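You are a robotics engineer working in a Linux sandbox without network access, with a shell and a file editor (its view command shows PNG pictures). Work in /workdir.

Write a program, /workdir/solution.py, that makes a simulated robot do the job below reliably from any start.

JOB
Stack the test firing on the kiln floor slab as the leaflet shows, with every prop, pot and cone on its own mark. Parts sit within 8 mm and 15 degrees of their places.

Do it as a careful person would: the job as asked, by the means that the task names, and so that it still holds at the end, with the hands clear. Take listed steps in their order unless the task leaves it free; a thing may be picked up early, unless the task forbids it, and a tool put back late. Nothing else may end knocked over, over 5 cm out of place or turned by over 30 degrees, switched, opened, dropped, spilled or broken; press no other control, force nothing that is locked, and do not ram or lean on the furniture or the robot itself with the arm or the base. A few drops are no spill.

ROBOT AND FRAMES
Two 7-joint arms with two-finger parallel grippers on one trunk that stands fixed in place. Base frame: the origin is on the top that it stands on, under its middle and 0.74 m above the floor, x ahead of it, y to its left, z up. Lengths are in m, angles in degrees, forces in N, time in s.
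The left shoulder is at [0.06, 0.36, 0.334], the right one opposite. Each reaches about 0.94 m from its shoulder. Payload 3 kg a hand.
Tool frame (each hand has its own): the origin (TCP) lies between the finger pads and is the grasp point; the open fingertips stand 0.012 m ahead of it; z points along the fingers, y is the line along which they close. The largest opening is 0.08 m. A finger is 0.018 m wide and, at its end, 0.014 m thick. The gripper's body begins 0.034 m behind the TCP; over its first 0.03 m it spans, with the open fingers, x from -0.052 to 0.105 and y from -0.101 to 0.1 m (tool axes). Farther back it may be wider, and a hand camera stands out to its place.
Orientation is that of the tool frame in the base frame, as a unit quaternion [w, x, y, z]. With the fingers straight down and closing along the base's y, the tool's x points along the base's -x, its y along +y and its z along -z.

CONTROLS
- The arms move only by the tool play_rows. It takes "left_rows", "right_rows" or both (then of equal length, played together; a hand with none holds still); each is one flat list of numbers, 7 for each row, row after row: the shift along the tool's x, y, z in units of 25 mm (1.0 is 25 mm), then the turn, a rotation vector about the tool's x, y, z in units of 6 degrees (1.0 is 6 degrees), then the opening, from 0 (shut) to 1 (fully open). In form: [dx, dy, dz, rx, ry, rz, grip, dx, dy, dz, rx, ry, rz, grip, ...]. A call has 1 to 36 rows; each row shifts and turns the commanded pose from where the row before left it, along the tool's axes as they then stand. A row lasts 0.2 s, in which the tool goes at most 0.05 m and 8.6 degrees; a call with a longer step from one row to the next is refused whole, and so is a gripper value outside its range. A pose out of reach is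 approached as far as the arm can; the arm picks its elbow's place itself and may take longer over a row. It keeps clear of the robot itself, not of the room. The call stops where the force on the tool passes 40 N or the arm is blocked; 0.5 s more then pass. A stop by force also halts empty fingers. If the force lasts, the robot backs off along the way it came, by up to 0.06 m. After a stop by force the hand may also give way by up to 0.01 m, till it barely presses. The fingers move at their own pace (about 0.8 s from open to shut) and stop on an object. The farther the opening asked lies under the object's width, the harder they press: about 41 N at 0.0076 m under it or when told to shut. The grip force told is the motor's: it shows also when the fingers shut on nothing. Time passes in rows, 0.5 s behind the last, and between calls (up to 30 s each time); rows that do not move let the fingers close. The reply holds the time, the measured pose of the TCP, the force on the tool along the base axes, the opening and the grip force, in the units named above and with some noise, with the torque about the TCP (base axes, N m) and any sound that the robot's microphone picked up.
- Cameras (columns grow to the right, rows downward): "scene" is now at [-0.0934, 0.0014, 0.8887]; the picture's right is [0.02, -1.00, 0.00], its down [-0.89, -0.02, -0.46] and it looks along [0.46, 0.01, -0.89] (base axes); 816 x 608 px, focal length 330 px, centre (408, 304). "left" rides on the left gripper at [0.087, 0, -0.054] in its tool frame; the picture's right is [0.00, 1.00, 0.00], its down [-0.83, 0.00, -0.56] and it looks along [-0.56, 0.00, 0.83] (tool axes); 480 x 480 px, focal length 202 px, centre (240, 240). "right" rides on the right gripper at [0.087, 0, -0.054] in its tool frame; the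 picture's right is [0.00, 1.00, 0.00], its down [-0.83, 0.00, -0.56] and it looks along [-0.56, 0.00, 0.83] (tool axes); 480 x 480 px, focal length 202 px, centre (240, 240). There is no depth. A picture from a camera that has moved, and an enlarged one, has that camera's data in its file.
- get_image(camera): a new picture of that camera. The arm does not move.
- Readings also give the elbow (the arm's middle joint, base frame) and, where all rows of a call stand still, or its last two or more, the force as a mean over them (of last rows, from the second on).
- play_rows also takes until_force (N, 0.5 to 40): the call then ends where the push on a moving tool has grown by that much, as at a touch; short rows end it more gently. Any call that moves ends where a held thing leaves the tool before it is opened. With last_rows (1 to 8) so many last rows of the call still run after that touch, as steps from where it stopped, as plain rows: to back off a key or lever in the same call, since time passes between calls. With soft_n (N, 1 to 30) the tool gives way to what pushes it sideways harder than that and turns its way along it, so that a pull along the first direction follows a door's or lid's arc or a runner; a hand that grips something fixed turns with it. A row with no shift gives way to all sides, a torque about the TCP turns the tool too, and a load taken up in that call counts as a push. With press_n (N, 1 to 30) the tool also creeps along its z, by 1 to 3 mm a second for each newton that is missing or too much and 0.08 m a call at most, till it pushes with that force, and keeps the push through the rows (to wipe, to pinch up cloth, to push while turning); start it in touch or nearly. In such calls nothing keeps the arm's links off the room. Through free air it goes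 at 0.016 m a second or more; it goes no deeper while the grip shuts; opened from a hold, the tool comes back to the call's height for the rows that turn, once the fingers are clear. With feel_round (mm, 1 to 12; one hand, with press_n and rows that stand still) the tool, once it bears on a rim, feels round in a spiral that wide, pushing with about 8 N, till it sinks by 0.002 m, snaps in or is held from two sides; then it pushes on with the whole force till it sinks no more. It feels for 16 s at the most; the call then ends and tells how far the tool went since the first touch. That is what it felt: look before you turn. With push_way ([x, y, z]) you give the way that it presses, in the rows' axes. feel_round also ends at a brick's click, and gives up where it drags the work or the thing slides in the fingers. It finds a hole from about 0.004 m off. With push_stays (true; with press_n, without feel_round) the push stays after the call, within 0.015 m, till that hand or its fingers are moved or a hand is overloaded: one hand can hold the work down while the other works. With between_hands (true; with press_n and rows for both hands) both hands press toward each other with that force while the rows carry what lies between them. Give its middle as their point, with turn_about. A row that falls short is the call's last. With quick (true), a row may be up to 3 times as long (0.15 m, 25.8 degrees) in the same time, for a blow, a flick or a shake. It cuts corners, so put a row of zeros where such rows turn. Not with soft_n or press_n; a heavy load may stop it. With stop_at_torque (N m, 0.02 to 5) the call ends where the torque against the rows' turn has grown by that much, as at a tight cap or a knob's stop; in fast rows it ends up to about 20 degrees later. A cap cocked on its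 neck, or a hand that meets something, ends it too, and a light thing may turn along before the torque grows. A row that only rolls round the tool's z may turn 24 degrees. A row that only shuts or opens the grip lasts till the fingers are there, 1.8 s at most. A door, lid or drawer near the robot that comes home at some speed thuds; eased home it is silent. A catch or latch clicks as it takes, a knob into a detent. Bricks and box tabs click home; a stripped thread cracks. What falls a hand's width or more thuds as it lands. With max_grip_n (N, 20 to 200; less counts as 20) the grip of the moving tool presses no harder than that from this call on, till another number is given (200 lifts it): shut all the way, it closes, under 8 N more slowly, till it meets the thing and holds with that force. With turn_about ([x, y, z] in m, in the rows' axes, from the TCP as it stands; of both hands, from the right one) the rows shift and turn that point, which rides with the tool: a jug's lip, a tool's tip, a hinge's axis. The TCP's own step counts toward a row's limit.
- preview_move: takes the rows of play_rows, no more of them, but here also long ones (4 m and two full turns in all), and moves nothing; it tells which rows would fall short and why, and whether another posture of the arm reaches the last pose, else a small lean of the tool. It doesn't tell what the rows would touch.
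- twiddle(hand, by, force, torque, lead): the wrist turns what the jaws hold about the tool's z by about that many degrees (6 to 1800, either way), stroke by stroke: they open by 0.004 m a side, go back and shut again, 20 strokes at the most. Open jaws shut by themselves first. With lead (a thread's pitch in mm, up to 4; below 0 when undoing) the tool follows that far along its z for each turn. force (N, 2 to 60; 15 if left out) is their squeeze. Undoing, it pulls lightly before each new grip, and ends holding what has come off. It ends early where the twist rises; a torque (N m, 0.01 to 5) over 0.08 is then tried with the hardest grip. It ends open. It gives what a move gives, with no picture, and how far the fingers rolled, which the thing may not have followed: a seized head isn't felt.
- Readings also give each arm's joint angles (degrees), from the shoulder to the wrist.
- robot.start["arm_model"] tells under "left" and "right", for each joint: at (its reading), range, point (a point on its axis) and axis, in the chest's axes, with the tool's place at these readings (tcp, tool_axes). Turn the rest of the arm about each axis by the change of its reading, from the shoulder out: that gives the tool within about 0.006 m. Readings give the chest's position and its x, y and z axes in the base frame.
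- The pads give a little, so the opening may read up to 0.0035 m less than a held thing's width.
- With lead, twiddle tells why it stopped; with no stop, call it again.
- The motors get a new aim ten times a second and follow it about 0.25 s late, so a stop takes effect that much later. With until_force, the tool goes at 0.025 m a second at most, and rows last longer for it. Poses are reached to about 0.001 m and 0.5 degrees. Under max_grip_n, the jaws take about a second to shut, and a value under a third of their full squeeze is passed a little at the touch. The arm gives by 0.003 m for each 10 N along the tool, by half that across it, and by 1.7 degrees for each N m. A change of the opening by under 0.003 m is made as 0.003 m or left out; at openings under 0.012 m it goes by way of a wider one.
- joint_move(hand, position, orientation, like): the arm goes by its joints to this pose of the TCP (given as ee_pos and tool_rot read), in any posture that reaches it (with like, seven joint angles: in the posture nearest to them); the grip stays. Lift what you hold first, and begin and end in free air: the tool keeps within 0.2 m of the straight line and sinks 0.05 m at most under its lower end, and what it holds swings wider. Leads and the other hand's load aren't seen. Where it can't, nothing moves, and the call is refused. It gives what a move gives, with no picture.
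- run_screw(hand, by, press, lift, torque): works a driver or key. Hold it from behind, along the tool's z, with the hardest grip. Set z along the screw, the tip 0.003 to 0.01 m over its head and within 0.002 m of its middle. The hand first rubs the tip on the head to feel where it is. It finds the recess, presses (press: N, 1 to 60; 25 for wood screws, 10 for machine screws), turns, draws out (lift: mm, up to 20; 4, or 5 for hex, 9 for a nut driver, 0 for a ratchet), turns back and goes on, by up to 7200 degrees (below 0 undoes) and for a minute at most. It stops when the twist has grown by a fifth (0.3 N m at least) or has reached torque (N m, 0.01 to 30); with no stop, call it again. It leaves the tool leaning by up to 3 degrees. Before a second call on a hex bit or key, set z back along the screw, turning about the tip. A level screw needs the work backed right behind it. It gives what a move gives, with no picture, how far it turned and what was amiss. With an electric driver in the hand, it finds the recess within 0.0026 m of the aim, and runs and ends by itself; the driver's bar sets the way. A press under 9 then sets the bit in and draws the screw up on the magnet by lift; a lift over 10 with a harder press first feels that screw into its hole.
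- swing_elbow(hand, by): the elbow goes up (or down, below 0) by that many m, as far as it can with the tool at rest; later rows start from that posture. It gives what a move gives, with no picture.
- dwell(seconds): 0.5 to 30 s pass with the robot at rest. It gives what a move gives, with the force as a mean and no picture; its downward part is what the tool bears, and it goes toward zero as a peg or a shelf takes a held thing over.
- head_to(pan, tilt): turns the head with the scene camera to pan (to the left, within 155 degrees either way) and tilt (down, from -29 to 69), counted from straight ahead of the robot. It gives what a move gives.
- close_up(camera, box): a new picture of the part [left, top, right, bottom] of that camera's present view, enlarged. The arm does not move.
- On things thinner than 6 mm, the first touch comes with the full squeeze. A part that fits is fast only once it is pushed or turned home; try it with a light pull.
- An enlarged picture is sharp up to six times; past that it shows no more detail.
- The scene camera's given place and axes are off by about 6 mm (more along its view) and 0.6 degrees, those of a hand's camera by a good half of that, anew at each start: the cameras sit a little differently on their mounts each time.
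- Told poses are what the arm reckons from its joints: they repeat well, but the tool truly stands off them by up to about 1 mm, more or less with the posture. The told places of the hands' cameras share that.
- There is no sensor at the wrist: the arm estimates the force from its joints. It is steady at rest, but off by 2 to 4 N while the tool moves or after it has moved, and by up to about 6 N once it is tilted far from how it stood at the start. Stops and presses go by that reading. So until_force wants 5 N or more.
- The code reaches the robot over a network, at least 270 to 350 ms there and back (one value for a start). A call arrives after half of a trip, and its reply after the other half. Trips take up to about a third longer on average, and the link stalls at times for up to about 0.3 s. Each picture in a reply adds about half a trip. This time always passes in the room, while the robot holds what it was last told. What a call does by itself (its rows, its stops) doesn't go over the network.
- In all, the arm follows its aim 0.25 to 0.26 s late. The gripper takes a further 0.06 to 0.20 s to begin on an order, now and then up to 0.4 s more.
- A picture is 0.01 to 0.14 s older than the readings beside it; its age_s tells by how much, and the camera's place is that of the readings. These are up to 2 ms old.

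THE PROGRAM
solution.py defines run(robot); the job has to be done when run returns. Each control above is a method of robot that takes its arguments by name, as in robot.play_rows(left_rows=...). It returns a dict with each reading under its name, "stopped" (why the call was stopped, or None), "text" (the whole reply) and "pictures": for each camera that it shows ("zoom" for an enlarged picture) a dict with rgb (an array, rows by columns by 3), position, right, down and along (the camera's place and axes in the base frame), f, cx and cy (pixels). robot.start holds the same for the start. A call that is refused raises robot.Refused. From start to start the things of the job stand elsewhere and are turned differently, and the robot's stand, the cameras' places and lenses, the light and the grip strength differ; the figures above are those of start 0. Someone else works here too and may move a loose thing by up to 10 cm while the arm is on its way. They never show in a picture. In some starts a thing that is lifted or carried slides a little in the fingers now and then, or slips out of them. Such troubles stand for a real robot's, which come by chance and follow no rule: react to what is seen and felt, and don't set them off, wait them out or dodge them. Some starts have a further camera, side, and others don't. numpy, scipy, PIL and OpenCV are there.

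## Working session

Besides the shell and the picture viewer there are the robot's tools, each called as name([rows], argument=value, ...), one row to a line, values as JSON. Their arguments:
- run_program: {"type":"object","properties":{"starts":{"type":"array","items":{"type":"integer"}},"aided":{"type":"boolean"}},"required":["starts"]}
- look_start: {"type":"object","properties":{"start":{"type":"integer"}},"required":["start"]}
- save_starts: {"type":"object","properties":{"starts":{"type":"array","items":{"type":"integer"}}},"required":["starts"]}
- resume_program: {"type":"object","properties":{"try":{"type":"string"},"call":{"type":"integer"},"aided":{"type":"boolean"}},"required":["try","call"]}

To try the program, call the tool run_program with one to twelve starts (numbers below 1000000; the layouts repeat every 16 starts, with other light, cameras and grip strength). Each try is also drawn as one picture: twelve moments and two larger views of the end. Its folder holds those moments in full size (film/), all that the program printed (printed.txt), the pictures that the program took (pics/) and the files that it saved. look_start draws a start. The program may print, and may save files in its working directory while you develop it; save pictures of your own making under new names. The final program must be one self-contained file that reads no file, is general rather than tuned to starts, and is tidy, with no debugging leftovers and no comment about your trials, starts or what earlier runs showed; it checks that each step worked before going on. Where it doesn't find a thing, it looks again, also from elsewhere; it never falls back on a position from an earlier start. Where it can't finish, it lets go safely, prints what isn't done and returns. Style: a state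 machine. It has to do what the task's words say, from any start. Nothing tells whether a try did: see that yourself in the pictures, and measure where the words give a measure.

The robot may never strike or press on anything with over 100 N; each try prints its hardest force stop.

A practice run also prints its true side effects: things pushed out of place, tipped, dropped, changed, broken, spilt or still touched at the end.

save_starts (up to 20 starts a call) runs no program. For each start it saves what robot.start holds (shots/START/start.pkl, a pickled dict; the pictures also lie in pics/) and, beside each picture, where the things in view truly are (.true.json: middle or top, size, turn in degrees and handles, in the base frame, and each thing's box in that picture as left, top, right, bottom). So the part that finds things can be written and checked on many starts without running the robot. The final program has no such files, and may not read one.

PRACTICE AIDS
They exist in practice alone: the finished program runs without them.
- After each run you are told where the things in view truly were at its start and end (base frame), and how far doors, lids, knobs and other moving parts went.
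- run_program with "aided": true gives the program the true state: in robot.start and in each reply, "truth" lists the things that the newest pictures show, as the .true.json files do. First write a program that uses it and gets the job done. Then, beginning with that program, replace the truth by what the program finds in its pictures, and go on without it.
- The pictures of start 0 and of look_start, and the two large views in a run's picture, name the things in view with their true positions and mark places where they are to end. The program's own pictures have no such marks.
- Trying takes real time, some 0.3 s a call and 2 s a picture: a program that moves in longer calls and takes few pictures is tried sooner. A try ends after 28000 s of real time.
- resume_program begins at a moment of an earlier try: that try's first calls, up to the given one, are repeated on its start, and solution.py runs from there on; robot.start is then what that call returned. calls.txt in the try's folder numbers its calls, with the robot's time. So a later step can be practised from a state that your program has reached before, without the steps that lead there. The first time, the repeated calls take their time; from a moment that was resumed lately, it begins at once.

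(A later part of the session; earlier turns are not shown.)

```bash
cd /workdir && cat src/1_shapes.py
```

```text
"""Stacks the test firing on the kiln floor slab, in the order of the leaflet.

Things are found by fitting their known shapes to edges in the hand cameras' pictures.
Every grasp and path is checked against a model of the table's contents, and every
placing is looked at afterwards. The state machine is the class Job at the end.

Poses are 4 x 4 matrices in the base frame; lengths are in m and angles in degrees.
"""
from collections import namedtuple
from enum import Enum, auto
from functools import cached_property, lru_cache
from itertools import chain, islice, product

import cv2
import numpy as np
from scipy.optimize import least_squares
from scipy.spatial import ConvexHull
from scipy.spatial.transform import Rotation

MM = 0.001
X, Y, Z = np.eye(3)


# ---------------------------------------------------------------- geometry

def pose(position=(0, 0, 0), rotation=np.eye(3)):
    result = np.zeros(np.broadcast_shapes(np.shape(position)[:-1], np.shape(rotation)[:-2]) + (4, 4))
    result[..., :3, :3], result[..., :3, 3], result[..., 3, 3] = rotation, position, 1
    return result


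def turn(axis, degrees):
    return Rotation.from_rotvec(np.multiply.outer(np.radians(degrees), axis)).as_matrix()


def inverse(frame):
    return np.linalg.inv(frame)


def apply(frame, points):
    """Points given in a frame (or in each of a stack of frames), in the frame's parent."""
    return points @ np.swapaxes(frame[..., :3, :3], -1, -2) + frame[..., None, :3, 3]


def shifted(frame, by):
    result = np.array(frame)
    result[..., :3, 3] += by
    return result


def length(vectors):
    return np.linalg.norm(vectors, axis=-1)


def unit(vectors):
    return vectors / np.maximum(length(vectors), 1e-12)[..., None]


def dot(a, b):
    return np.sum(a * b, axis=-1)


def angle(a, b):
    return np.degrees(np.arccos(np.clip(dot(unit(a), unit(b)), -1, 1)))


def wrap(degrees, middle=0.0):
    return (degrees - middle + 180) % 360 - 180 + middle


def heading(vector):
    return np.degrees(np.arctan2(vector[..., 1], vector[..., 0]))


def swing(a, b):
    """The least rotation that takes direction a to direction b."""
    return turn(unit(np.cross(a, b) + 1e-9 * Y), angle(a, b))


def levelled(frame):
    return pose(frame[:3, 3], swing(frame[:3, 2], np.copysign(Z, frame[2, 2])) @ frame[:3, :3])


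def distance(a, b):
    return length(a[..., :3, 3] - b[..., :3, 3])


def grid(*axes):
    return np.stack(np.meshgrid(*axes, indexing="ij"), -1).reshape(-1, len(axes)).astype(float)


def spaced(start, end, gap):
    return np.linspace(start, end, int(np.ceil(np.linalg.norm(np.subtract(end, start)) / gap)) + 1)


def padded(points, margin):
    return (points[:, None] + grid(*[(-margin, margin)] * 3)).reshape(-1, 3)


class Solid:
    """A convex body, held as the planes around it."""

    def __init__(self, points):
        self.hull = ConvexHull(points)
        self.corners = points[self.hull.vertices]
        self.planes = np.unique(self.hull.equations.round(5), axis=0)
        self.low, self.high = points.min(0), points.max(0)

    @cached_property
    def sides(self):
        return ConvexHull(self.corners[:, :2]).equations

    def ribs(self, gap):
        """Points along the edges."""
        pairs = np.unique(np.sort(self.hull.simplices[:, [[0, 1], [1, 2], [2, 0]]].reshape(-1, 2)), axis=0)
        return np.vstack([self.corners] + [spaced(a, b, gap)[1:-1] for a, b in self.hull.points[pairs]])

    def gap(self, points):
        """A lower bound of each point's distance; below zero inside."""
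        sides = np.maximum(np.maximum(self.low - points, points - self.high), 0)
        planes = (points @ self.planes[:, :3].T + self.planes[:, 3]).max(-1)
        return np.where(planes > 0, np.maximum(planes, length(sides)), planes)

    def least_gap(self, clouds, limit):
        """The least gap of each cloud of points, or the limit where all are farther off."""
        gaps = np.full(clouds.shape[:-1], float(limit))
        close = ((clouds > self.low - limit) & (clouds < self.high + limit)).all(-1)
        gaps[close] = self.gap(clouds[close])
        return gaps.min(-1)

    def covers(self, points, margin=0.0):
        """Which points lie within the outline, seen from above."""
        return (points[:, :2] @ self.sides[:, :2].T + self.sides[:, 2]).max(1) < margin

    def hides(self, points, eye):
        rays = eye - points
        start = points @ self.planes[:, :3].T + self.planes[:, 3] - 0.6 * MM
        slope = unit(rays) @ self.planes[:, :3].T + 1e-12
        enter = np.where(slope < 0, -start / slope, -np.inf).max(1)
        leave = np.where(slope > 0, -start / slope, np.inf).min(1)
        return np.maximum(enter, 4 * MM) < np.minimum(leave, length(rays))


# ---------------------------------------------------------------- shapes
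# An outline is an array with one row for each point of an edge: the point, the edge's
# direction, a weight, and for a printed line half its width. A shape's origin is its middle.

def edge_rows(points, directions, weight=1.0, half_width=0.0):
    rows = np.empty((len(points), 8))
    rows[:, :3], rows[:, 3:6], rows[:, 6], rows[:, 7] = points, directions, weight, half_width
    return rows


def circle(centre, radius, weight=1.0, half_width=0.0):
    around = np.linspace(0, 2 * np.pi, int(np.clip(np.pi * radius / MM, 10, 72)), endpoint=False)
    out = np.outer(np.cos(around), X) + np.outer(np.sin(around), Y)
    return edge_rows(centre + radius * out, np.cross(Z, out), weight, half_width)


def segment(a, b, weight=1.0, half_width=0.0):
    count = int(np.clip(length(b - a) / (2 * MM), 1, 36))
    return edge_rows(a + np.outer((np.arange(count) + 0.5) / count, b - a), unit(b - a), weight, half_width)


class Shape:
    """What all shapes share: marks on top, and coloured patches on the surface."""
    round = False
    marks = np.empty((0, 8))
    spots = ()

    def outline(self, eye):
        rows = self.edges(eye)
        return np.vstack([rows, self.marks]) if eye[2] > self.height / 2 else rows

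    def patches(self, eye):
        """Pairs of a colour and the points that show it to this eye."""
        return self.faces(eye) + (list(self.spots) if eye[2] > self.height / 2 else [])

    def rest_height(self, rotation):
        return -(self.hull @ rotation[2]).min()

    def twist(self, a, b):
        """How far two poses are turned from each other; a round shape's spin doesn't count."""
        return angle(a[:3, :3].T, b[:3, :3].T)[2 * self.round:].max()


class Turned(Shape):
    """A round shape, from its outer and inner profile: (radius, height) in mm, upward.

    The foot is the height up to which it is bare clay; lying down, its axis rises by the lean.
    """
    round = True

    def __init__(self, outer, inner, colour, foot=0.0, lean=0.0):
        self.height, self.lean = outer[-1][1] * MM, lean
        self.outer = np.array(outer) * MM - [0, self.height / 2]
        self.inner = np.array(inner or [(0, outer[-1][1])]) * MM - [0, self.height / 2]
        self.colour, self.foot = colour, foot * MM - self.height / 2
        self.radius = self.outer[:, 0].max()
        bore = self.inner[0, 0] if self.inner[0, 1] == self.outer[0, 1] else 0.0
        self.profile = np.vstack([[bore, -self.height / 2], self.outer, self.inner[::-1]])
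        self.normals = unit(np.diff(self.profile, axis=0))[:, ::-1] * [1, -1]
        spokes = turn(Z, np.arange(0, 360, 22.5)) @ X
        self.hull = np.vstack([spokes * r + Z * z for r, z in self.outer])
        levels = spaced(-self.height / 2, self.height / 2, 12 * MM)
        self.skin = np.vstack([circle(Z * z, self.radius_at(z))[::1 if self.radius > 0.03 else 3, :3] for z in levels])
        self.rings = [circle(Z * z, r) for r, z in self.profile]
        samples = [(spokes * r + Z * z, spokes * normal[0] + Z * normal[1])
                   for a, b, normal in zip(self.profile, self.profile[1:], self.normals) if normal[0] > -0.5
                   for r, z in spaced(a, b, min(4 * MM, length(b - a) / 2))[1:-1:2]]
        self.samples, self.sample_normals = (np.vstack(part) for part in zip(*samples))

    def radius_at(self, z):
        return np.interp(z, self.outer[:, 1], self.outer[:, 0], left=0, right=0)

    def unshaded(self, points, eye):
        steps = np.arange(2, 62, 1.5)[:, None, None] * MM
        probes = points + steps * unit(eye - points)
        r, z = np.hypot(probes[..., 0], probes[..., 1]), probes[..., 2]
        hollow = np.interp(z, self.inner[:, 1], self.inner[:, 0], left=-1)
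        return ~((r < self.radius_at(z) - 0.05 * MM) & (r > hollow)).any(0)

    def edges(self, eye):
        parts = []
        bored = self.profile[0, 0] > 0
        normals = np.vstack([self.normals[-1], self.normals])
        for index, ((r, z), ring) in enumerate(zip(self.profile[:-1], self.rings)):
            before, after = normals[index], normals[index + 1]
            if index or bored:
                sight = np.c_[ring[:, :2] @ eye[:2] / r - r, np.full(len(ring), eye[2] - z)]
                first, second = sight @ before > 0, sight @ after > 0
                if before[0] * after[1] > before[1] * after[0]:
                    parts.append(ring[first != second])
                if (before @ after < 0.6 and before[0] > -0.5) or (index == 0) or abs(z - self.foot) < 1e-6:
                    parts.append(ring[first & second] * [1, 1, 1, 1, 1, 1, 0.6, 1])
            if after[0] > 0.1:
                cosine = (after[0] * r - after[1] * (eye[2] - z)) / (after[0] * length(eye[:2]) + 1e-9)
                if abs(cosine) < 1:
                    top = self.profile[index + 1]
                    for side in np.radians(heading(eye)) + np.array([-1, 1]) * np.arccos(cosine):
                        out = np.array([np.cos(side), np.sin(side), 0])
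                        parts.append(segment(out * r + Z * z, out * top[0] + Z * top[1]))
        rows = np.vstack(parts)
        return rows[self.unshaded(rows[:, :3], eye)]

    def faces(self, eye):
        shown = (dot(unit(eye - self.samples), self.sample_normals) > 0.35) & self.unshaded(self.samples, eye)
        bare = (self.samples[:, 2] < self.foot - 1e-6) & (self.sample_normals[:, 2] < 0.5)
        return [(self.colour, self.samples[shown & ~bare]), ("clay", self.samples[shown & bare])]


class Block(Shape):
    """A box, from its size in mm."""

    def __init__(self, size, colour, weight=1.0):
        self.half = np.array(size) * MM / 2
        self.height, self.radius, self.colour = size[2] * MM, length(self.half[:2]), colour
        self.hull = grid(*[(-h, h) for h in self.half])
        lattice = grid(*[spaced(-h, h, max(7 * MM, h / 6)) for h in self.half])
        self.skin = lattice[(np.abs(lattice) > self.half - 1e-6).any(1)]
        sides = [sign * axis for axis in (X, Y, Z) for sign in (-1, 1)]
        self.rims = [(a, b, segment((a + b - np.cross(a, b)) * self.half, (a + b + np.cross(a, b)) * self.half, weight))
                     for index, a in enumerate(sides) for b in sides[:index] if a @ b == 0]
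        inside = grid(*[(-0.75, -0.3, 0.3, 0.75)] * 3)
        self.sides = [(side, np.unique(inside * (side == 0) + side, axis=0) * self.half) for side in sides]

    def facing(self, side, eye):
        return side @ unit(eye - side * self.half)

    def edges(self, eye):
        seen = [((self.facing(a, eye) > 0) * 1 + (self.facing(b, eye) > 0), rows) for a, b, rows in self.rims]
        return np.vstack([np.empty((0, 8))] + [rows * [1, 1, 1, 1, 1, 1, 1 / count, 1] for count, rows in seen if count])

    def faces(self, eye):
        area = [self.facing(side, eye) / abs(side @ self.half) for side, _ in self.sides]
        return [(self.colour, self.sides[np.argmax(area)][1])]


def print_rings(shape, rings):
    """Adds printed rings, given as (colour, x, y, radius) in mm, to a shape's top."""
    for colour, x, y, radius in rings:
        ring = circle(np.array([x * MM, y * MM, shape.height / 2 + 0.3 * MM]), radius * MM, half_width=1.1 * MM)
        shape.marks = np.vstack([shape.marks, ring])


SLAB_RINGS = [("blue", -27, 47, 18.2), ("green", -27, -47, 18.2),
              ("prop", -56, 0, 17.7), ("prop", 28, 48.5, 17.7), ("prop", 28, -48.5, 17.7)]
SHELF_RINGS = [("yellow", -26, 42, 18.2), ("red", -26, -42, 18.2)]
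HOLDER_MARK = 46
CONE_HOLES = [("teal", 30), ("white", 0), ("pink", -30)]
HOLE_DEPTH = 11 * MM


def make_slab():
    slab = Block((170, 170, 18), "grey", weight=0.2)
    print_rings(slab, SLAB_RINGS)
    return slab


def make_shelf():
    shelf = Turned([(74.8, 0), (74.8, 8)], [(18, 0), (18, 8)], "grey")
    shelf.round = False
    for ring in shelf.rings:
        ring[:, 6] = 0.3
    print_rings(shelf, SHELF_RINGS)
    corners = np.array([[HOLDER_MARK + 17.3 * x, 48.2 * y, 4.3] for x, y in ((-1, -1), (-1, 1), (1, 1), (1, -1))]) * MM
    frame = [segment(corners[k - 1], corners[k], half_width=0.75 * MM) for k in range(4)]
    shelf.marks = np.vstack([shelf.marks] + frame)
    return shelf


def make_holder():
    holder = Block((28, 90, 16), "grey", weight=0.5)
    holder.marks = np.vstack([circle(np.array([0, y, 8]) * MM, 7.05 * MM, weight=1.5) for _, y in CONE_HOLES])
    holder.spots = [(colour, grid([10.7, 12], y + np.array([-4, -1.5, 1.5, 4]), [8]) * MM)
                    for colour, y in CONE_HOLES if colour != "white"]
    return holder


def make_prop():
    """A prop has the table's colour, so its top rim and its dark bore count for more than its sides."""
    prop = Turned([(13.9, 0), (13.9, 60)], [(6.8, 0), (6.8, 60)], "wood")
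    prop.rings[2][:, 6], prop.rings[3][:, 6] = 3, 6
    return prop


CONE_PROFILE = [(5.6, 0), (6.42, 1), (6.42, 28), (1.5, 56)]
SHAPES = {
    "slab": make_slab(),
    "shelf": make_shelf(),
    "holder": make_holder(),
    "board": Block((270, 200, 9), "wood"),
    "batten": Block((136, 10, 20), "wood"),
    "leaflet": Block((297, 420, 3), "grey"),
    "prop": make_prop(),
    "blue": Turned([(14.1, 0), (15.9, 5.2), (16.5, 40)], [(0, 4), (12.4, 4.1), (12.9, 40)], "blue", foot=5.2),
    "green": Turned([(13, 0), (15, 5.2), (17.2, 18.7), (15.9, 28.2), (9, 39), (10, 47)],
                    [(0, 4), (5.9, 4.1), (6.4, 47)], "green", foot=5.2),
    "yellow": Turned([(14.1, 0), (16.9, 5.2), (17, 29.6), (13.5, 35.2), (14.5, 42)],
                     [(0, 4), (10.4, 4.1), (10.9, 42)], "yellow", foot=5.2),
    "red": Turned([(12.7, 0), (13.8, 5.4), (17.6, 27.7), (19, 27.8), (19.2, 38)],
                  [(0, 4), (11, 4.1), (15.8, 38)], "red", foot=5.4, lean=9),
    **{colour: Turned(CONE_PROFILE, None, colour) for colour, _ in CONE_HOLES},
}
```

```bash
cd /workdir && sed -n 135,215p runs/025_start4015/log.txt | cut -c1-190; echo; sed -n '166,176p;315,340p' runs/025_start4065/log.txt | cut -c1-190
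```

```text
243 c141 p56 transfer <right prop cost 0.1 pitch 0 at [0.0 0.0 13.0] open 38 goal (502.4 -72.4 48.0 yaw-15 tilt0.0) MARK>
243 c141 p56 == APPROACH
246 c142 p56 route right 0.13 0.00
249 c146 p58 track prop <(608.8 -382.2 30.0 yaw-0 tilt0.0) e0.94 c1.00 s1.00> [-0.2 0.3 0.0] 
249 c146 p58 == GRASP
254 c147 p58 glide None [-0.4 0.9 -0.8]
256 c148 p58 width 26.80 27.80
258 c149 p58 glide stopped in row 5 (right hand): the held thing left the tool; the commanded pose is now the measured one [-0.7 -0.2 -3.1]
258 c149 p58 SETBACK stopped in row 5 (right hand): the held thing left the tool; the commanded pose is now the measured one
258 c149 p58 == RECOVER
260 c150 p58 == INSPECT
260 c150 p58 route right 0.09 0.00
266 c151 p58 swing None [43.2 30.7 0.0 84.7 -6.3 94.0 -191.4] [40.1 30.7 3.8 84.6 -7.8 94.2 -190.1]
267 c153 p59 route right 0.25 0.00
271 c156 p60 == SURVEY
271 c156 p60 route right 0.25 0.00
276 c157 p60 swing None [20.9 4.8 0.0 97.2 7.1 96.7 20.6] [27.9 4.8 -7.3 97.3 7.7 96.6 19.9]
280 c163 p64 route right 0.42 0.00
285 c164 p64 swing None [-14.3 0.9 0.0 101.9 -4.9 96.6 -14.0] [8.0 0.8 -22.4 102.1 -4.7 96.2 -14.0]
288 c170 p68 route left 0.42 0.00
292 c171 p68 swing None [20.9 4.8 0.0 97.2 7.1 96.7 20.6] [14.1 4.7 7.1 97.4 6.6 96.4 20.7]
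294 c172 p68 glide None [-0.8 -1.4 -0.3]
296 c177 p72 route left 0.42 0.00
301 c178 p72 swing None [-14.3 1.0 0.0 101.9 -4.9 96.6 -14.0] [-4.7 1.0 -9.7 101.9 -4.7 96.6 -14.1]
304 c184 p76 == TAKE_STOCK
304 c184 p76 review red <(410.1 306.7 28.0 yaw0 tilt0.0) e0.04 c0.00 s1.00> 5.37 was 
304 c184 p76 seek red 0.85 (444.8 221.6 28.0 yaw-0 tilt0.0) 
304 c184 p76 seek prop 0.71 (607.1 -383.1 30.0 yaw-0 tilt0.0) 
304 c184 p76 == CHOOSE
304 c184 p76 transfer <right prop cost 0.2 pitch 0 at [0.0 0.0 13.0] open 38 goal (502.4 -72.4 48.0 yaw-45 tilt0.0) MARK>
304 c184 p76 == APPROACH
312 c185 p76 route right 0.42 0.00
316 c189 p78 track prop <(606.9 -383.1 30.0 yaw-0 tilt0.0) e0.88 c1.00 s1.00> [-0.2 0.0 0.0] 
316 c189 p78 == GRASP
323 c191 p78 width 27.10 27.80
325 c193 p79 follow prop <(606.7 -383.0 75.4 yaw0 tilt0.4) e0.87 c1.00 s0.93>  0.01 [0.0 0.2 1.4] 
325 c193 p79 == CARRY
325 c193 p79 delivery <right prop cost 0.2 pitch 0 at [0.0 0.0 13.0] open 38 goal (502.4 -72.4 48.0 yaw30 tilt0.0) MARK>
325 c193 p79 route right 0.09 0.00
329 c195 p79 == SET_DOWN
329 c196 p80 follow prop <(502.2 -71.9 92.5 yaw30 tilt0.3) e0.84 c1.00 s0.93>  0.01 [0.0 0.3 0.0] 
329 c197 p81 realign slab <(469.4 -26.4 9.0 yaw6 tilt0.0) e0.96 c1.00 s0.65> [-0.3 0.5 0.0] 
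333 c198 p81 glide None [-0.6 -0.5 1.0]
333 c199 p82 follow prop <(501.7 -72.5 53.9 yaw30 tilt0.3) e0.90 c1.00 s0.93>  -0.00 [0.0 -0.3 -0.1] 
335 c200 p82 down [0.8 -0.4 0.5] [-0.8 -0.3 0.4]
339 c202 p82 == CHECK
339 c204 p84 track prop <(502.6 -72.0 48.2 yaw30 tilt1.0) e0.95 c1.00 s1.00> [0.5 -0.2 0.2] 
339 c204 p84 == CHOOSE
339 c204 p84 == INSPECT
339 c204 p84 route right 0.13 0.00
345 c205 p84 swing None [43.2 30.7 0.0 84.7 -6.3 94.0 -191.4] [40.5 30.7 3.5 84.8 -7.8 94.1 -190.2]
346 c207 p85 route right 0.25 0.00
351 c210 p86 == CHOOSE
351 c210 p86 transfer <left shelf cost 0.4 pitch 0 at [46.5 0.0 -3.3] open 69 goal (469.4 -26.4 82.0 yaw6 tilt0.0) MARK>
351 c210 p86 == APPROACH
354 c211 p86 route right 0.25 0.00
357 c212 p86 swing None [-14.3 0.9 0.0 101.9 -4.9 96.6 -14.0] [1.8 1.1 -16.3 101.7 -4.5 96.7 -14.1]
359 c213 p86 route left 0.42 0.00
363 c217 p88 track shelf <(450.9 -240.8 33.0 yaw1 tilt0.0) e0.92 c0.93 s0.93> [0.6 -4.5 -0.0] 
363 c217 p88 == GRASP
369 c219 p88 glide None [-0.7 0.8 -0.7]
371 c220 p88 width 59.10 59.00
373 c222 p89 follow shelf <(450.3 -241.1 78.3 yaw1 tilt0.3) e0.91 c0.91 s0.62> FREE 0.13 [0.8 -0.0 0.5] 
373 c222 p89 == CARRY
373 c222 p89 delivery <left shelf cost 0.4 pitch 0 at [46.5 0.0 -3.3] open 69 goal (469.4 -26.4 82.0 yaw6 tilt0.0) MARK>
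373 c222 p89 route left 0.12 0.00
375 c223 p89 glide stopped in row 3 (left hand): the held thing left the tool; the commanded pose is now the measured one [-0.1 0.6 -0.2]
375 c223 p89 SETBACK stopped in row 3 (left hand): the held thing left the tool; the commanded pose is now the measured one
375 c223 p89 == RECOVER
377 c224 p89 == INSPECT
377 c224 p89 route left 0.12 0.00
381 c227 p90 route left 0.25 0.00
384 c228 p90 swing None [43.5 39.7 0.0 69.6 -0.3 100.6 -180.6] [41.1 39.9 3.6 69.4 -2.1 100.9 -179.7]
385 c230 p91 seek shelf 0.40 None 
385 c230 p91 == SURVEY
385 c230 p91 route left 0.25 0.00
395 c231 p91 swing None [20.9 4.8 0.0 97.2 7.1 96.7 20.6] [26.2 4.8 -5.4 97.2 7.4 96.7 20.2]
398 c237 p95 route left 0.42 0.00
402 c238 p95 swing None [-14.3 1.0 0.0 101.9 -4.9 96.6 -14.0] [6.4 1.0 -20.8 101.9 -4.6 96.4 -14.4]
406 c244 p99 route right 0.42 0.00
412 c251 p103 route right 0.42 0.00

314 c182 p70 track prop <(478.6 -45.5 48.2 yaw30 tilt0.7) e0.95 c1.00 s1.00> [-1.2 -0.3 0.2] 
314 c182 p70 == CHOOSE
314 c182 p70 == INSPECT
314 c182 p70 route right 0.13 0.00
321 c183 p70 swing None [42.2 35.0 0.0 77.5 0.6 97.5 -178.9] [39.1 34.9 4.1 77.8 -1.2 97.2 -177.8]
322 c185 p71 route right 0.25 0.00
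327 c188 p72 == CHOOSE
327 c188 p72 transfer <left shelf cost 0.4 pitch 0 at [46.5 0.0 -3.3] open 69 goal (459.7 7.1 82.0 yaw-9 tilt0.0) MARK>
327 c188 p72 == APPROACH
330 c189 p72 route right 0.25 0.00
333 c190 p72 swing None [-14.3 0.9 0.0 101.9 -4.9 96.6 -14.0] [9.0 1.1 -23.6 101.8 -4.5 96.7 -14.1]
584 c349 p133 track teal <(510.5 30.3 118.4 yaw0 tilt0.0) e0.92 c0.97 s0.72> [0.8 -0.5 -0.0] 
584 c349 p133 == CHOOSE
584 c349 p133 == INSPECT
584 c349 p133 route right 0.19 0.00
589 c350 p133 swing None [42.3 35.0 0.0 77.5 0.5 97.5 -179.1] [39.3 35.3 4.1 77.1 -1.4 97.8 -178.0]
590 c352 p134 route right 0.25 0.00
594 c355 p135 == CHOOSE
594 c355 p135 == FINISH
594 c355 p135 route right 0.25 0.00
599 c356 p135 swing None [-14.3 0.9 0.0 101.9 -4.9 96.6 -14.0] [9.0 1.0 -23.6 102.0 -4.4 96.5 -14.6]
```

```bash
cd /workdir && cat src/2_vision.py
```

```text
# ---------------------------------------------------------------- vision

# Hue, greatest departure from it, and least and greatest saturation, with the slab as white.
COLOURS = {
    "blue": (223, 20, 0.4, 1), "green": (116, 30, 0.3, 1), "teal": (175, 28, 0.22, 1),
    "yellow": (50, 14, 0.6, 1), "red": (357, 12, 0.54, 1), "pink": (346, 22, 0.18, 0.54),
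    "clay": (17, 15, 0.4, 0.9), "wood": (42, 24, 0.12, 0.6), "cloth": (37, 25, 0.51, 1),
    "white": (0, 180, 0, 0.22), "grey": (0, 180, 0, 0.2),
}
# Pale things take on the table's tint in the shade, and wood burns out in glare; all else fades to black.
FADED = {"white": "wood", "grey": "wood", "wood": "white"}
# Qualities of a pixel, as weights of a view's features.
LIGHTNESS, GREYNESS = np.array([[1, 0, 0, 0], [-1, 0, 0, 1]], np.float32)
CAMERA_ON_TOOL = pose((0.087, 0, -0.054), turn(Y, -34.2) @ turn(Z, 90))

# How far a fit may move a pose: along x, y, z in m and about them in radians.
FREE = np.array([0.01, 0.01, 0.01, 0.3, 0.3, 0.3])
TIPPING = np.array([0.01, 0.01, 0.001, 0.3, 0.3, 0.3])
SLIDING = np.array([0.01, 0.01, 1e-6, 1e-5, 1e-5, 0.3])
SINKING = np.array([5e-5, 0.01, 0.01, 0.3, 0.002, 0.3])
HOVERING = np.array([0.01, 0.01, 3e-4, 0.01, 0.01, 0.3])

Sighting = namedtuple("Sighting", "pose edges colour seen")
Edges = namedtuple("Edges", "points pixels normals weights offsets clearness scale share")


def finger_solids(tool, opening):
    """The parts of a gripper that stand in its own camera's view."""
    parts = [grid((-0.021, 0.021), (-0.1, 0.1), (-0.07, -0.034))]
    for side in (-1, 1):
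        for section in ([(0, 12), (15, 12), (15, -6), (0, -6)],
                        [(6, -6), (15, -6), (27, -25), (27, -36), (10, -36), (10, -23)]):
            parts.append(np.array([[x * MM, side * (opening / 2 + y * MM), z * MM]
                                   for y, z in section for x in (-9.5, 9.5)]))
    return [Solid(apply(tool, part)) for part in parts]


def told_pose(picture):
    axes = np.array([picture["right"], picture["down"], picture["along"]]).T
    return pose(picture["position"], Rotation.from_matrix(axes).as_matrix())


class Camera:
    """What is learnt about a hand's camera: how it sits, and what white looks like."""

    def __init__(self):
        self.mount = np.eye(4)
        self.offset = np.zeros(3)
        self.white = np.ones(3, np.float32)


class View:
    """A picture from a hand's camera, with the means to project into it."""

    def __init__(self, picture, camera, opening):
        self.picture, self.camera, self.opening = picture, camera, opening
        self.told = shifted(told_pose(picture), -camera.offset)
        self.tool = self.told @ inverse(CAMERA_ON_TOOL)
        self.frame = self.told @ camera.mount
        self.eye = self.frame[:3, 3]
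        self.focal = picture["f"]
        self.centre = np.array([picture["cx"], picture["cy"]]) - 0.5
        self.size = np.array(picture["rgb"].shape[1::-1])
        self.gripper = finger_solids(self.tool, opening)
        self.cache = {}

    def renewed(self):
        return View(self.picture, self.camera, self.opening)

    def project(self, points, frame=None):
        frame = self.frame if frame is None else frame
        local = (points - frame[:3, 3]) @ frame[:3, :3]
        return local[..., :2] * (self.focal / np.maximum(local[..., 2:], 1e-3)) + self.centre

    def shows(self, points, blockers=(), border=3):
        pixels = self.project(points)
        shown = ((pixels > border) & (pixels < self.size - 1 - border)).all(1)
        for solid in [*self.gripper, *blockers]:
            corners = self.project(solid.corners)
            near = shown & ((pixels > corners.min(0) - 9) & (pixels < corners.max(0) + 9)).all(1)
            if near.any():
                shown[near] = ~solid.hides(points[near], self.eye)
        return shown

    @cached_property
    def smooth(self):
        return cv2.GaussianBlur(self.picture["rgb"].astype(np.float32), (0, 0), 0.8) / self.camera.white

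    @cached_property
    def features(self):
        """Log brightness, two colour contrasts, and the log of the darkest channel."""
        red, green, blue = cv2.split(np.log(self.smooth + 40))
        return cv2.merge([(red + green + blue) / 3, red - green, green - blue, np.minimum(np.minimum(red, green), blue)])

    @cached_property
    def faintest(self):
        """The weakest step that counts as an edge in this picture's grain."""
        steps = length(self.features[::3, 2:, :3] - self.features[::3, :-2, :3])
        return max(0.014, 1.5 * float(np.percentile(steps, 40)))

    @cached_property
    def clear(self):
        """Which pixels of the flattened picture are neither its border nor the gripper."""
        clear = np.pad(np.ones(self.size[::-1] - 2, np.uint8), 1)
        for solid in self.gripper:
            cv2.fillConvexPoly(clear, cv2.convexHull(np.clip(self.project(solid.corners), -9999, 9999).astype(np.int32)), 0)
        return clear.ravel() > 0

    def mask(self, colour):
        if colour not in self.cache:
            hue, saturation, value = cv2.split(cv2.cvtColor(self.smooth + 1, cv2.COLOR_RGB2HSV))
            self.cache["black"] = value < 25
            for name, (middle, spread, least, most) in COLOURS.items():
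                self.cache[name] = (np.abs(wrap(hue - middle)) <= spread) & (saturation >= least) & (saturation <= most)
        return self.cache[colour]

    def edge_maps(self, slack):
        """For eight directions, how clearly an edge lies within so many pixels (0 to 255)."""
        if slack not in self.cache:
            if slack:
                disc = cv2.getStructuringElement(cv2.MORPH_ELLIPSE, (2 * slack + 1,) * 2)
                maps = [cv2.GaussianBlur(cv2.dilate(sharp, disc), (0, 0), 0.6 * slack) for sharp in self.edge_maps(0)]
            else:
                du, dv = (cv2.Sobel(self.features[..., :3], -1, k, 1 - k, scale=0.25) for k in (1, 0))
                uu, uv, vv = dot(du, du), dot(du, dv), dot(dv, dv)
                whole = uu + vv + 1e-9
                strength = 255 * whole / (whole + (1.8 * self.faintest) ** 2)
                maps = [(strength * ((uu * c * c + 2 * uv * c * s + vv * s * s) / whole) ** 6).astype(np.uint8)
                        for c, s, _ in (turn(Z, np.arange(8) * 22.5) @ X).tolist()]
            self.cache[slack] = np.array(maps)
        return self.cache[slack]

    def index(self, points):
        """Where points fall in the flattened picture."""
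        pixels = np.clip(self.project(points) + 0.5, 0, self.size - 1).astype(np.int32)
        return pixels[..., 1] * self.size[0] + pixels[..., 0]

    def trace(self, shape, frame):
        """A shape's outline rows, their places in the room, and their normals in the picture."""
        rows = shape.outline((self.eye - frame[:3, 3]) @ frame[:3, :3])
        points = apply(frame, rows[:, :3])
        along = unit(self.project(apply(frame, rows[:, :3] + 1e-4 * rows[:, 3:6])) - self.project(points))
        return rows, points, along[:, ::-1] * [1, -1]


def find_edges(shape, frame, view, reach, blockers):
    """Seeks the picture's edges within reach of the outline of a shape at this pose."""
    rows, points, normals = view.trace(shape, frame)
    shown = view.shows(points, blockers)
    if shown.sum() < 8:
        return None
    share = rows[shown, 6].sum() / rows[:, 6].sum()
    rows, points, normals = rows[shown], points[shown], normals[shown]
    pixels = view.project(points)
    scale = (points - view.eye) @ view.frame[:3, 2] / view.focal
    span = int(np.clip(reach / np.median(scale), 3, 40))
    steps = np.arange(-span - 2, span + 3)
    aside = normals[:, ::-1] * [1, -1] * np.clip(0.5 * MM / scale, 1, 3)[:, None]

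    def slopes(middle):
        line = middle[:, None] + steps[:, None] * normals[:, None]
        values = sum(cv2.remap(view.features, (line + k * aside[:, None]).astype(np.float32), None,
                               cv2.INTER_LINEAR, borderMode=cv2.BORDER_REPLICATE) for k in (-1, 0, 1)) / 3
        return values[:, 2:] - values[:, :-2]

    strength = length(slopes(pixels)[..., :3])
    printed = rows[:, 7] > 0
    if printed.any():
        border = view.project(apply(frame, rows[:, :3] + rows[:, 7:] * np.cross(Z, rows[:, 3:6])))
        half = np.maximum(np.abs(dot(border - pixels, normals)), 1)[:, None] * normals
        falling, rising = -slopes(pixels - half)[..., 3], slopes(pixels + half)[..., 3]
        strength[printed] = np.sqrt(np.maximum(falling, 0) * np.maximum(rising, 0))[printed]
    before, peak, after = strength[:, :-2], strength[:, 1:-1], strength[:, 2:]
    offsets = steps[2:-2] + 0.5 * (after - before) / np.maximum(2 * peak - before - after, 1e-6)
    clearness = ((peak >= before) & (peak > after) & (peak > view.faintest)) * peak ** 2 / (peak ** 2 + (2.5 * view.faintest) ** 2)
    return Edges(rows[:, :3], pixels, normals, rows[:, 6], np.clip(offsets, -span, span) * scale[:, None], clearness, scale, share)


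def drift(edges, frame, view, camera_frame=None):
    """How far each point of the outline lies from where its edges were sought, in m."""
    return dot(view.project(apply(frame, edges.points), camera_frame) - edges.pixels, edges.normals) * edges.scale


def match(edges, drifted, spread):
    """For each point of the outline, the way to the edges near it, and how sure that is."""
    ways = edges.offsets - np.reshape(drifted, (-1, 1))
    odds = edges.clearness * np.exp(-0.5 * (ways / np.maximum(spread, edges.scale)[:, None]) ** 2)
    total = odds.sum(1)
    return dot(odds, ways) / (total + 1e-9), total / (total + 0.2)


def fit(shape, start, views, freedom, blockers=(), reach=4 * MM, axes=np.eye(3)):
    """Moves a pose, as far as freedom (along these axes) lets it, till the outline lies on edges."""
    frame, moved = start, np.zeros(6)
    while True:
        matches = [(view, find_edges(shape, frame, view, reach, blockers)) for view in views]
        matches = [(view, edges) for view, edges in matches if edges]
        views = [view for view, _ in matches]
        for _ in range(4):
            stiffness, pull = np.diag(freedom ** -2.0), -moved / freedom ** 2
            stiffness[3:, 3:] += shape.round * 1e9 * np.outer(frame[:3, 2] @ axes, frame[:3, 2] @ axes)
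            for view, edges in matches:
                points = apply(frame, edges.points)
                slant = dot(edges.normals, edges.pixels - view.centre) / view.focal
                way = np.c_[edges.normals, -slant] @ view.frame[:3, :3].T
                slope = np.c_[way @ axes, np.cross(points - frame[:3, 3], way) @ axes]
                error, sureness = match(edges, drift(edges, frame, view), 0.4 * reach)
                weight = edges.weights * sureness / np.maximum(edges.scale, 1.5 * reach - 0.8 * MM) ** 2
                stiffness += slope.T @ (slope * weight[:, None])
                pull += slope.T @ (weight * error)
            moved += np.linalg.solve(stiffness, pull)
            frame = pose(start[:3, 3] + axes @ moved[:3], Rotation.from_rotvec(axes @ moved[3:]).as_matrix() @ start[:3, :3])
        if reach < 1.0 * MM:
            return judge(shape, frame, views, blockers)
        reach *= 0.65


def judge(shape, frame, views, blockers=()):
    """How well the outline lies on edges all round, what share has the right colour, and how much is in view."""
    hits, tries, colour_hits, seen = np.zeros(8), np.zeros(8), np.zeros(2), 0.0
    for view in views:
        edges = find_edges(shape, frame, view, 1 * MM, blockers)
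        if edges is None:
            continue
        seen = max(seen, edges.share)
        misses = edges.offsets / np.maximum(0.5 * MM, 1.3 * edges.scale)[:, None]
        close = (np.minimum(2 * edges.clearness, 1) / (1 + misses ** 4)).max(1)
        sectors = (heading(edges.pixels - view.project(frame[:3, 3])) // 45).astype(int) % 8
        hits += np.bincount(sectors, edges.weights * close, 8)
        tries += np.bincount(sectors, edges.weights, 8)
        for colour, points in shape.patches((view.eye - frame[:3, 3]) @ frame[:3, :3]):
            points = apply(frame, points)
            index = view.index(points[view.shows(points, blockers)])
            true, faded = (view.mask(name).ravel()[index] for name in (colour, FADED.get(colour, "black")))
            colour_hits += np.maximum(true, 0.6 * faded).sum(), len(index)
    mean = hits.sum() / max(tries.sum(), 1)
    weakest = ((hits + np.roll(hits, 1) + 2 * mean) / (tries + np.roll(tries, 1) + 2)).min()
    return Sighting(frame, 0.6 * mean + 0.4 * weakest, colour_hits[0] / max(colour_hits[1], 1), seen)


def camouflage(shape, frame, views):
    """The share of a pose's near surroundings that has the shape's own colour."""
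    around = apply(frame, shape.skin + 0.012 * unit(shape.skin * [1, 1, 0]))
    tints = np.concatenate([view.mask(shape.colour).ravel()[view.index(around[view.shows(around)])] for view in views])
    return tints.sum() / max(len(tints), 1)


def prominence(block, frames, views, quality, slack):
    """For each pose of a block, the share of its top's rim along which it has more of a quality than its surroundings."""
    rim = np.vstack([rows[1::3, :3] for a, b, rows in block.rims if (a + b)[2] > 0])
    outward = rim * [1, 1, 0] / block.half
    hits = tries = 0
    for view, width in product(views, (slack + 3 * MM, slack + 12 * MM)):
        inside, outside = (view.index(apply(frames, rim + side * width * outward)) for side in (-1, 1))
        features, shown = view.features.reshape(-1, 4), view.clear[inside] & view.clear[outside]
        hits += (shown & ((features[inside] - features[outside]) @ quality > 0.03)).sum(-1)
        tries += shown.sum(-1)
    return hits / (tries + 25)


def silhouette(block, start, reach, twist, views, quality, others=()):
    """Searches so far around a pose, and apart from other such blocks, for where a block stands out most."""
    for span, gap, arc, notch in ((reach, 0.018, twist, 8), (0.048, 8 * MM, 12, 3), (0.016, 2 * MM, 5, 1)):
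        places = start[:3, 3] + grid(*[spaced(-span, span, gap)] * 2, [0])
        for other in others:
            places = places[length(places - other[:3, 3]) > 1.9 * block.half[1]]
        frames = pose(places, turn(Z, spaced(-arc, arc, notch))[:, None] @ start[:3, :3])
        shares = np.array([prominence(block, row, views, quality, gap) for row in frames])
        leads = frames[shares >= 0.98 * shares.max()]
        start = leads[np.abs(apply(leads - leads.mean(0), block.hull)).sum((1, 2)).argmin()]
    return start, shares.max()


def likeness(shape, frame, shifts, view, step):
    """For a pose moved by each shift: the shares of outline on edges, of it in view, of right colour, and of it in view."""
    rows, points, normals = view.trace(shape, frame)
    picked = np.searchsorted(np.cumsum(rows[:, 6]), (np.arange(48) + 0.5) / 48 * rows[:, 6].sum())
    layers = np.round(heading(normals[picked]) / 22.5).astype(int) % 8 * view.size.prod()
    depth = max((frame[:3, 3] + shifts.mean(0) - view.eye) @ view.frame[:3, 2], 0.05)
    maps = view.edge_maps(2 ** int(np.clip(np.log2(0.9 * step * view.focal / depth), 0, 4)))
    index = view.index(shifts[:, None] + points[picked])
    shares = [(maps.ravel()[layers + index] * view.clear[index]).mean(1) / 255, view.clear[index].mean(1)]
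    patches = [(colour, view.index(shifts[:, None] + apply(frame, patch[::3])))
               for colour, patch in shape.patches((view.eye - frame[:3, 3]) @ frame[:3, :3])]
    clear = np.hstack([view.clear[index] for _, index in patches])
    tinted = np.hstack([view.mask(colour).ravel()[index] for colour, index in patches])
    return shares + [(tinted & clear).mean(1), clear.mean(1)]


def scan(shape, rotations, places, views, step, blockers=(), count=6):
    """Tries a shape resting on each place in each rotation; gives the likeliest poses."""
    middles = places + Z * shape.rest_height(rotations[0])
    shown = np.array([view.shows(middles, blockers, border=-shape.radius * view.focal) for view in views])
    likely = np.zeros(len(middles), bool)
    for view, seen in zip(views, shown):
        window = (int((shape.radius + 0.01) * view.focal / view.eye[2]),) * 2
        likely |= seen & (cv2.blur(view.mask(shape.colour).astype(np.float32), window).ravel()[view.index(middles)] > 0.25)
    if not likely.any():
        return []
    middles, shown = middles[likely], shown[:, likely]
    cells = np.floor(middles[:, :2] / (0.3 * min(length(view.eye - middles).min() for view in views))) @ [1, 1000]
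    leads = []
    for cell in np.unique(cells):
        group, group_shown = middles[cells == cell], shown[:, cells == cell]
        for rotation in rotations:
            frame = pose(group.mean(0), rotation)
            sums = np.zeros((4, len(group)))
            for view, seen in zip(views, group_shown):
                if seen.any():
                    sums[:, seen] += likeness(shape, frame, group[seen] - frame[:3, 3], view, step)
            scores = sums[0] / (sums[1] + 0.25) * (0.3 + 0.7 * sums[2] / (sums[3] + 0.05))
            for _ in range(3):
                best = scores.argmax()
                leads.append((scores[best], pose(group[best], rotation)))
                scores[length(group - group[best]) < 6 * step] = 0
    chosen = []
    for score, frame in sorted(leads, key=lambda lead: -lead[0]):
        if len(chosen) == count or score < 0.15:
            break
        if all(distance(frame, other) > 5 * step or shape.twist(frame, other) > 40 for other in chosen):
            chosen.append(frame)
    return chosen


def stitch(tiles):
    """One evenly exposed picture from overlapping enlargements, of which the first is the top left one."""
    corners = [(round(tiles[0]["cy"] - tile["cy"]), round(tiles[0]["cx"] - tile["cx"])) for tile in tiles]
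    rows, columns, _ = tiles[0]["rgb"].shape
    whole = np.full((*np.max(corners, 0) + (rows, columns), 3), np.nan, np.float32)
    for tile, (top, left) in zip(tiles, corners):
        part = whole[top:top + rows, left:left + columns]
        shared = ~np.isnan(part)
        part[:] = tile["rgb"] * (part[shared].sum() / tile["rgb"][shared].sum() if shared.any() else 1.0)
    return {**tiles[0], "rgb": whole}


def balance_white(view, slab_pose):
    points = apply(slab_pose, grid(spaced(-0.07, 0.07, 0.01), spaced(-0.07, 0.07, 0.01), [0.009]))
    points = points[view.shows(points)]
    if len(points) > 50:
        white = np.median(view.picture["rgb"].reshape(-1, 3)[view.index(points)], axis=0)
        view.camera.white = (white / white.mean()).astype(np.float32)


def calibrate(views, rough):
    """Finds how a camera sits on its hand from its views of the level slab; gives the slab's pose, or None."""
    slab, camera = SHAPES["slab"], views[0].camera
    places = grid(*[spaced(-0.025, 0.025, 2 * MM)] * 2, [0]) + rough[:3, 3] * [1, 1, 0]
    balance_white(views[0], rough)
    sightings = [(view, fit(slab, lead, [view], FREE, reach=6 * MM)) for view in map(View.renewed, views)
                 for lead in scan(slab, [levelled(rough)[:3, :3]], places, [view], 4 * MM, count=1)]
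    note("cal", *[one for _, one in sightings])  #D
    good = [(view.told, inverse(view.frame) @ one.pose) for view, one in sightings if one.edges > 0.7 and one.seen > 0.8]
    if len(good) < 3:
        return None
    told, seen = map(np.array, zip(*good))

    def unpack(values):
        return (pose(values[:3], Rotation.from_rotvec(values[3:6], degrees=True).as_matrix()),
                pose([*values[6:8], slab.height / 2], turn(Z, values[8])))

    def errors(values):
        """Each in units of what is to be expected of it; depth is less sure than direction."""
        mount, frame = unpack(values)
        measured, rays = told @ mount @ seen, (frame - told)[:, :3, 3]
        off = (measured - frame)[:, :3, 3]
        off -= 0.7 * unit(rays) * dot(off, unit(rays))[:, None]
        askew = Rotation.from_matrix(measured[:, :3, :3] @ frame[:3, :3].T).as_rotvec(degrees=True)
        misfit = np.c_[off / 0.0015, askew / [1.2, 1.2, 0.5]] / length(rays)[:, None]
        return np.r_[misfit.ravel(), values[:6] / [0.005, 0.005, 0.01, 0.4, 0.4, 0.4]]

    result = least_squares(errors, np.r_[np.zeros(6), rough[:2, 3], heading(rough[:3, 0])], loss="soft_l1", x_scale="jac")
    note("misfit", result.fun, "mount", result.x[:6] * [1e3, 1e3, 1e3, 1, 1, 1])  #D
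    camera.mount, frame = unpack(result.x)
    return frame if np.median(np.abs(result.fun)) < 2 else None
```

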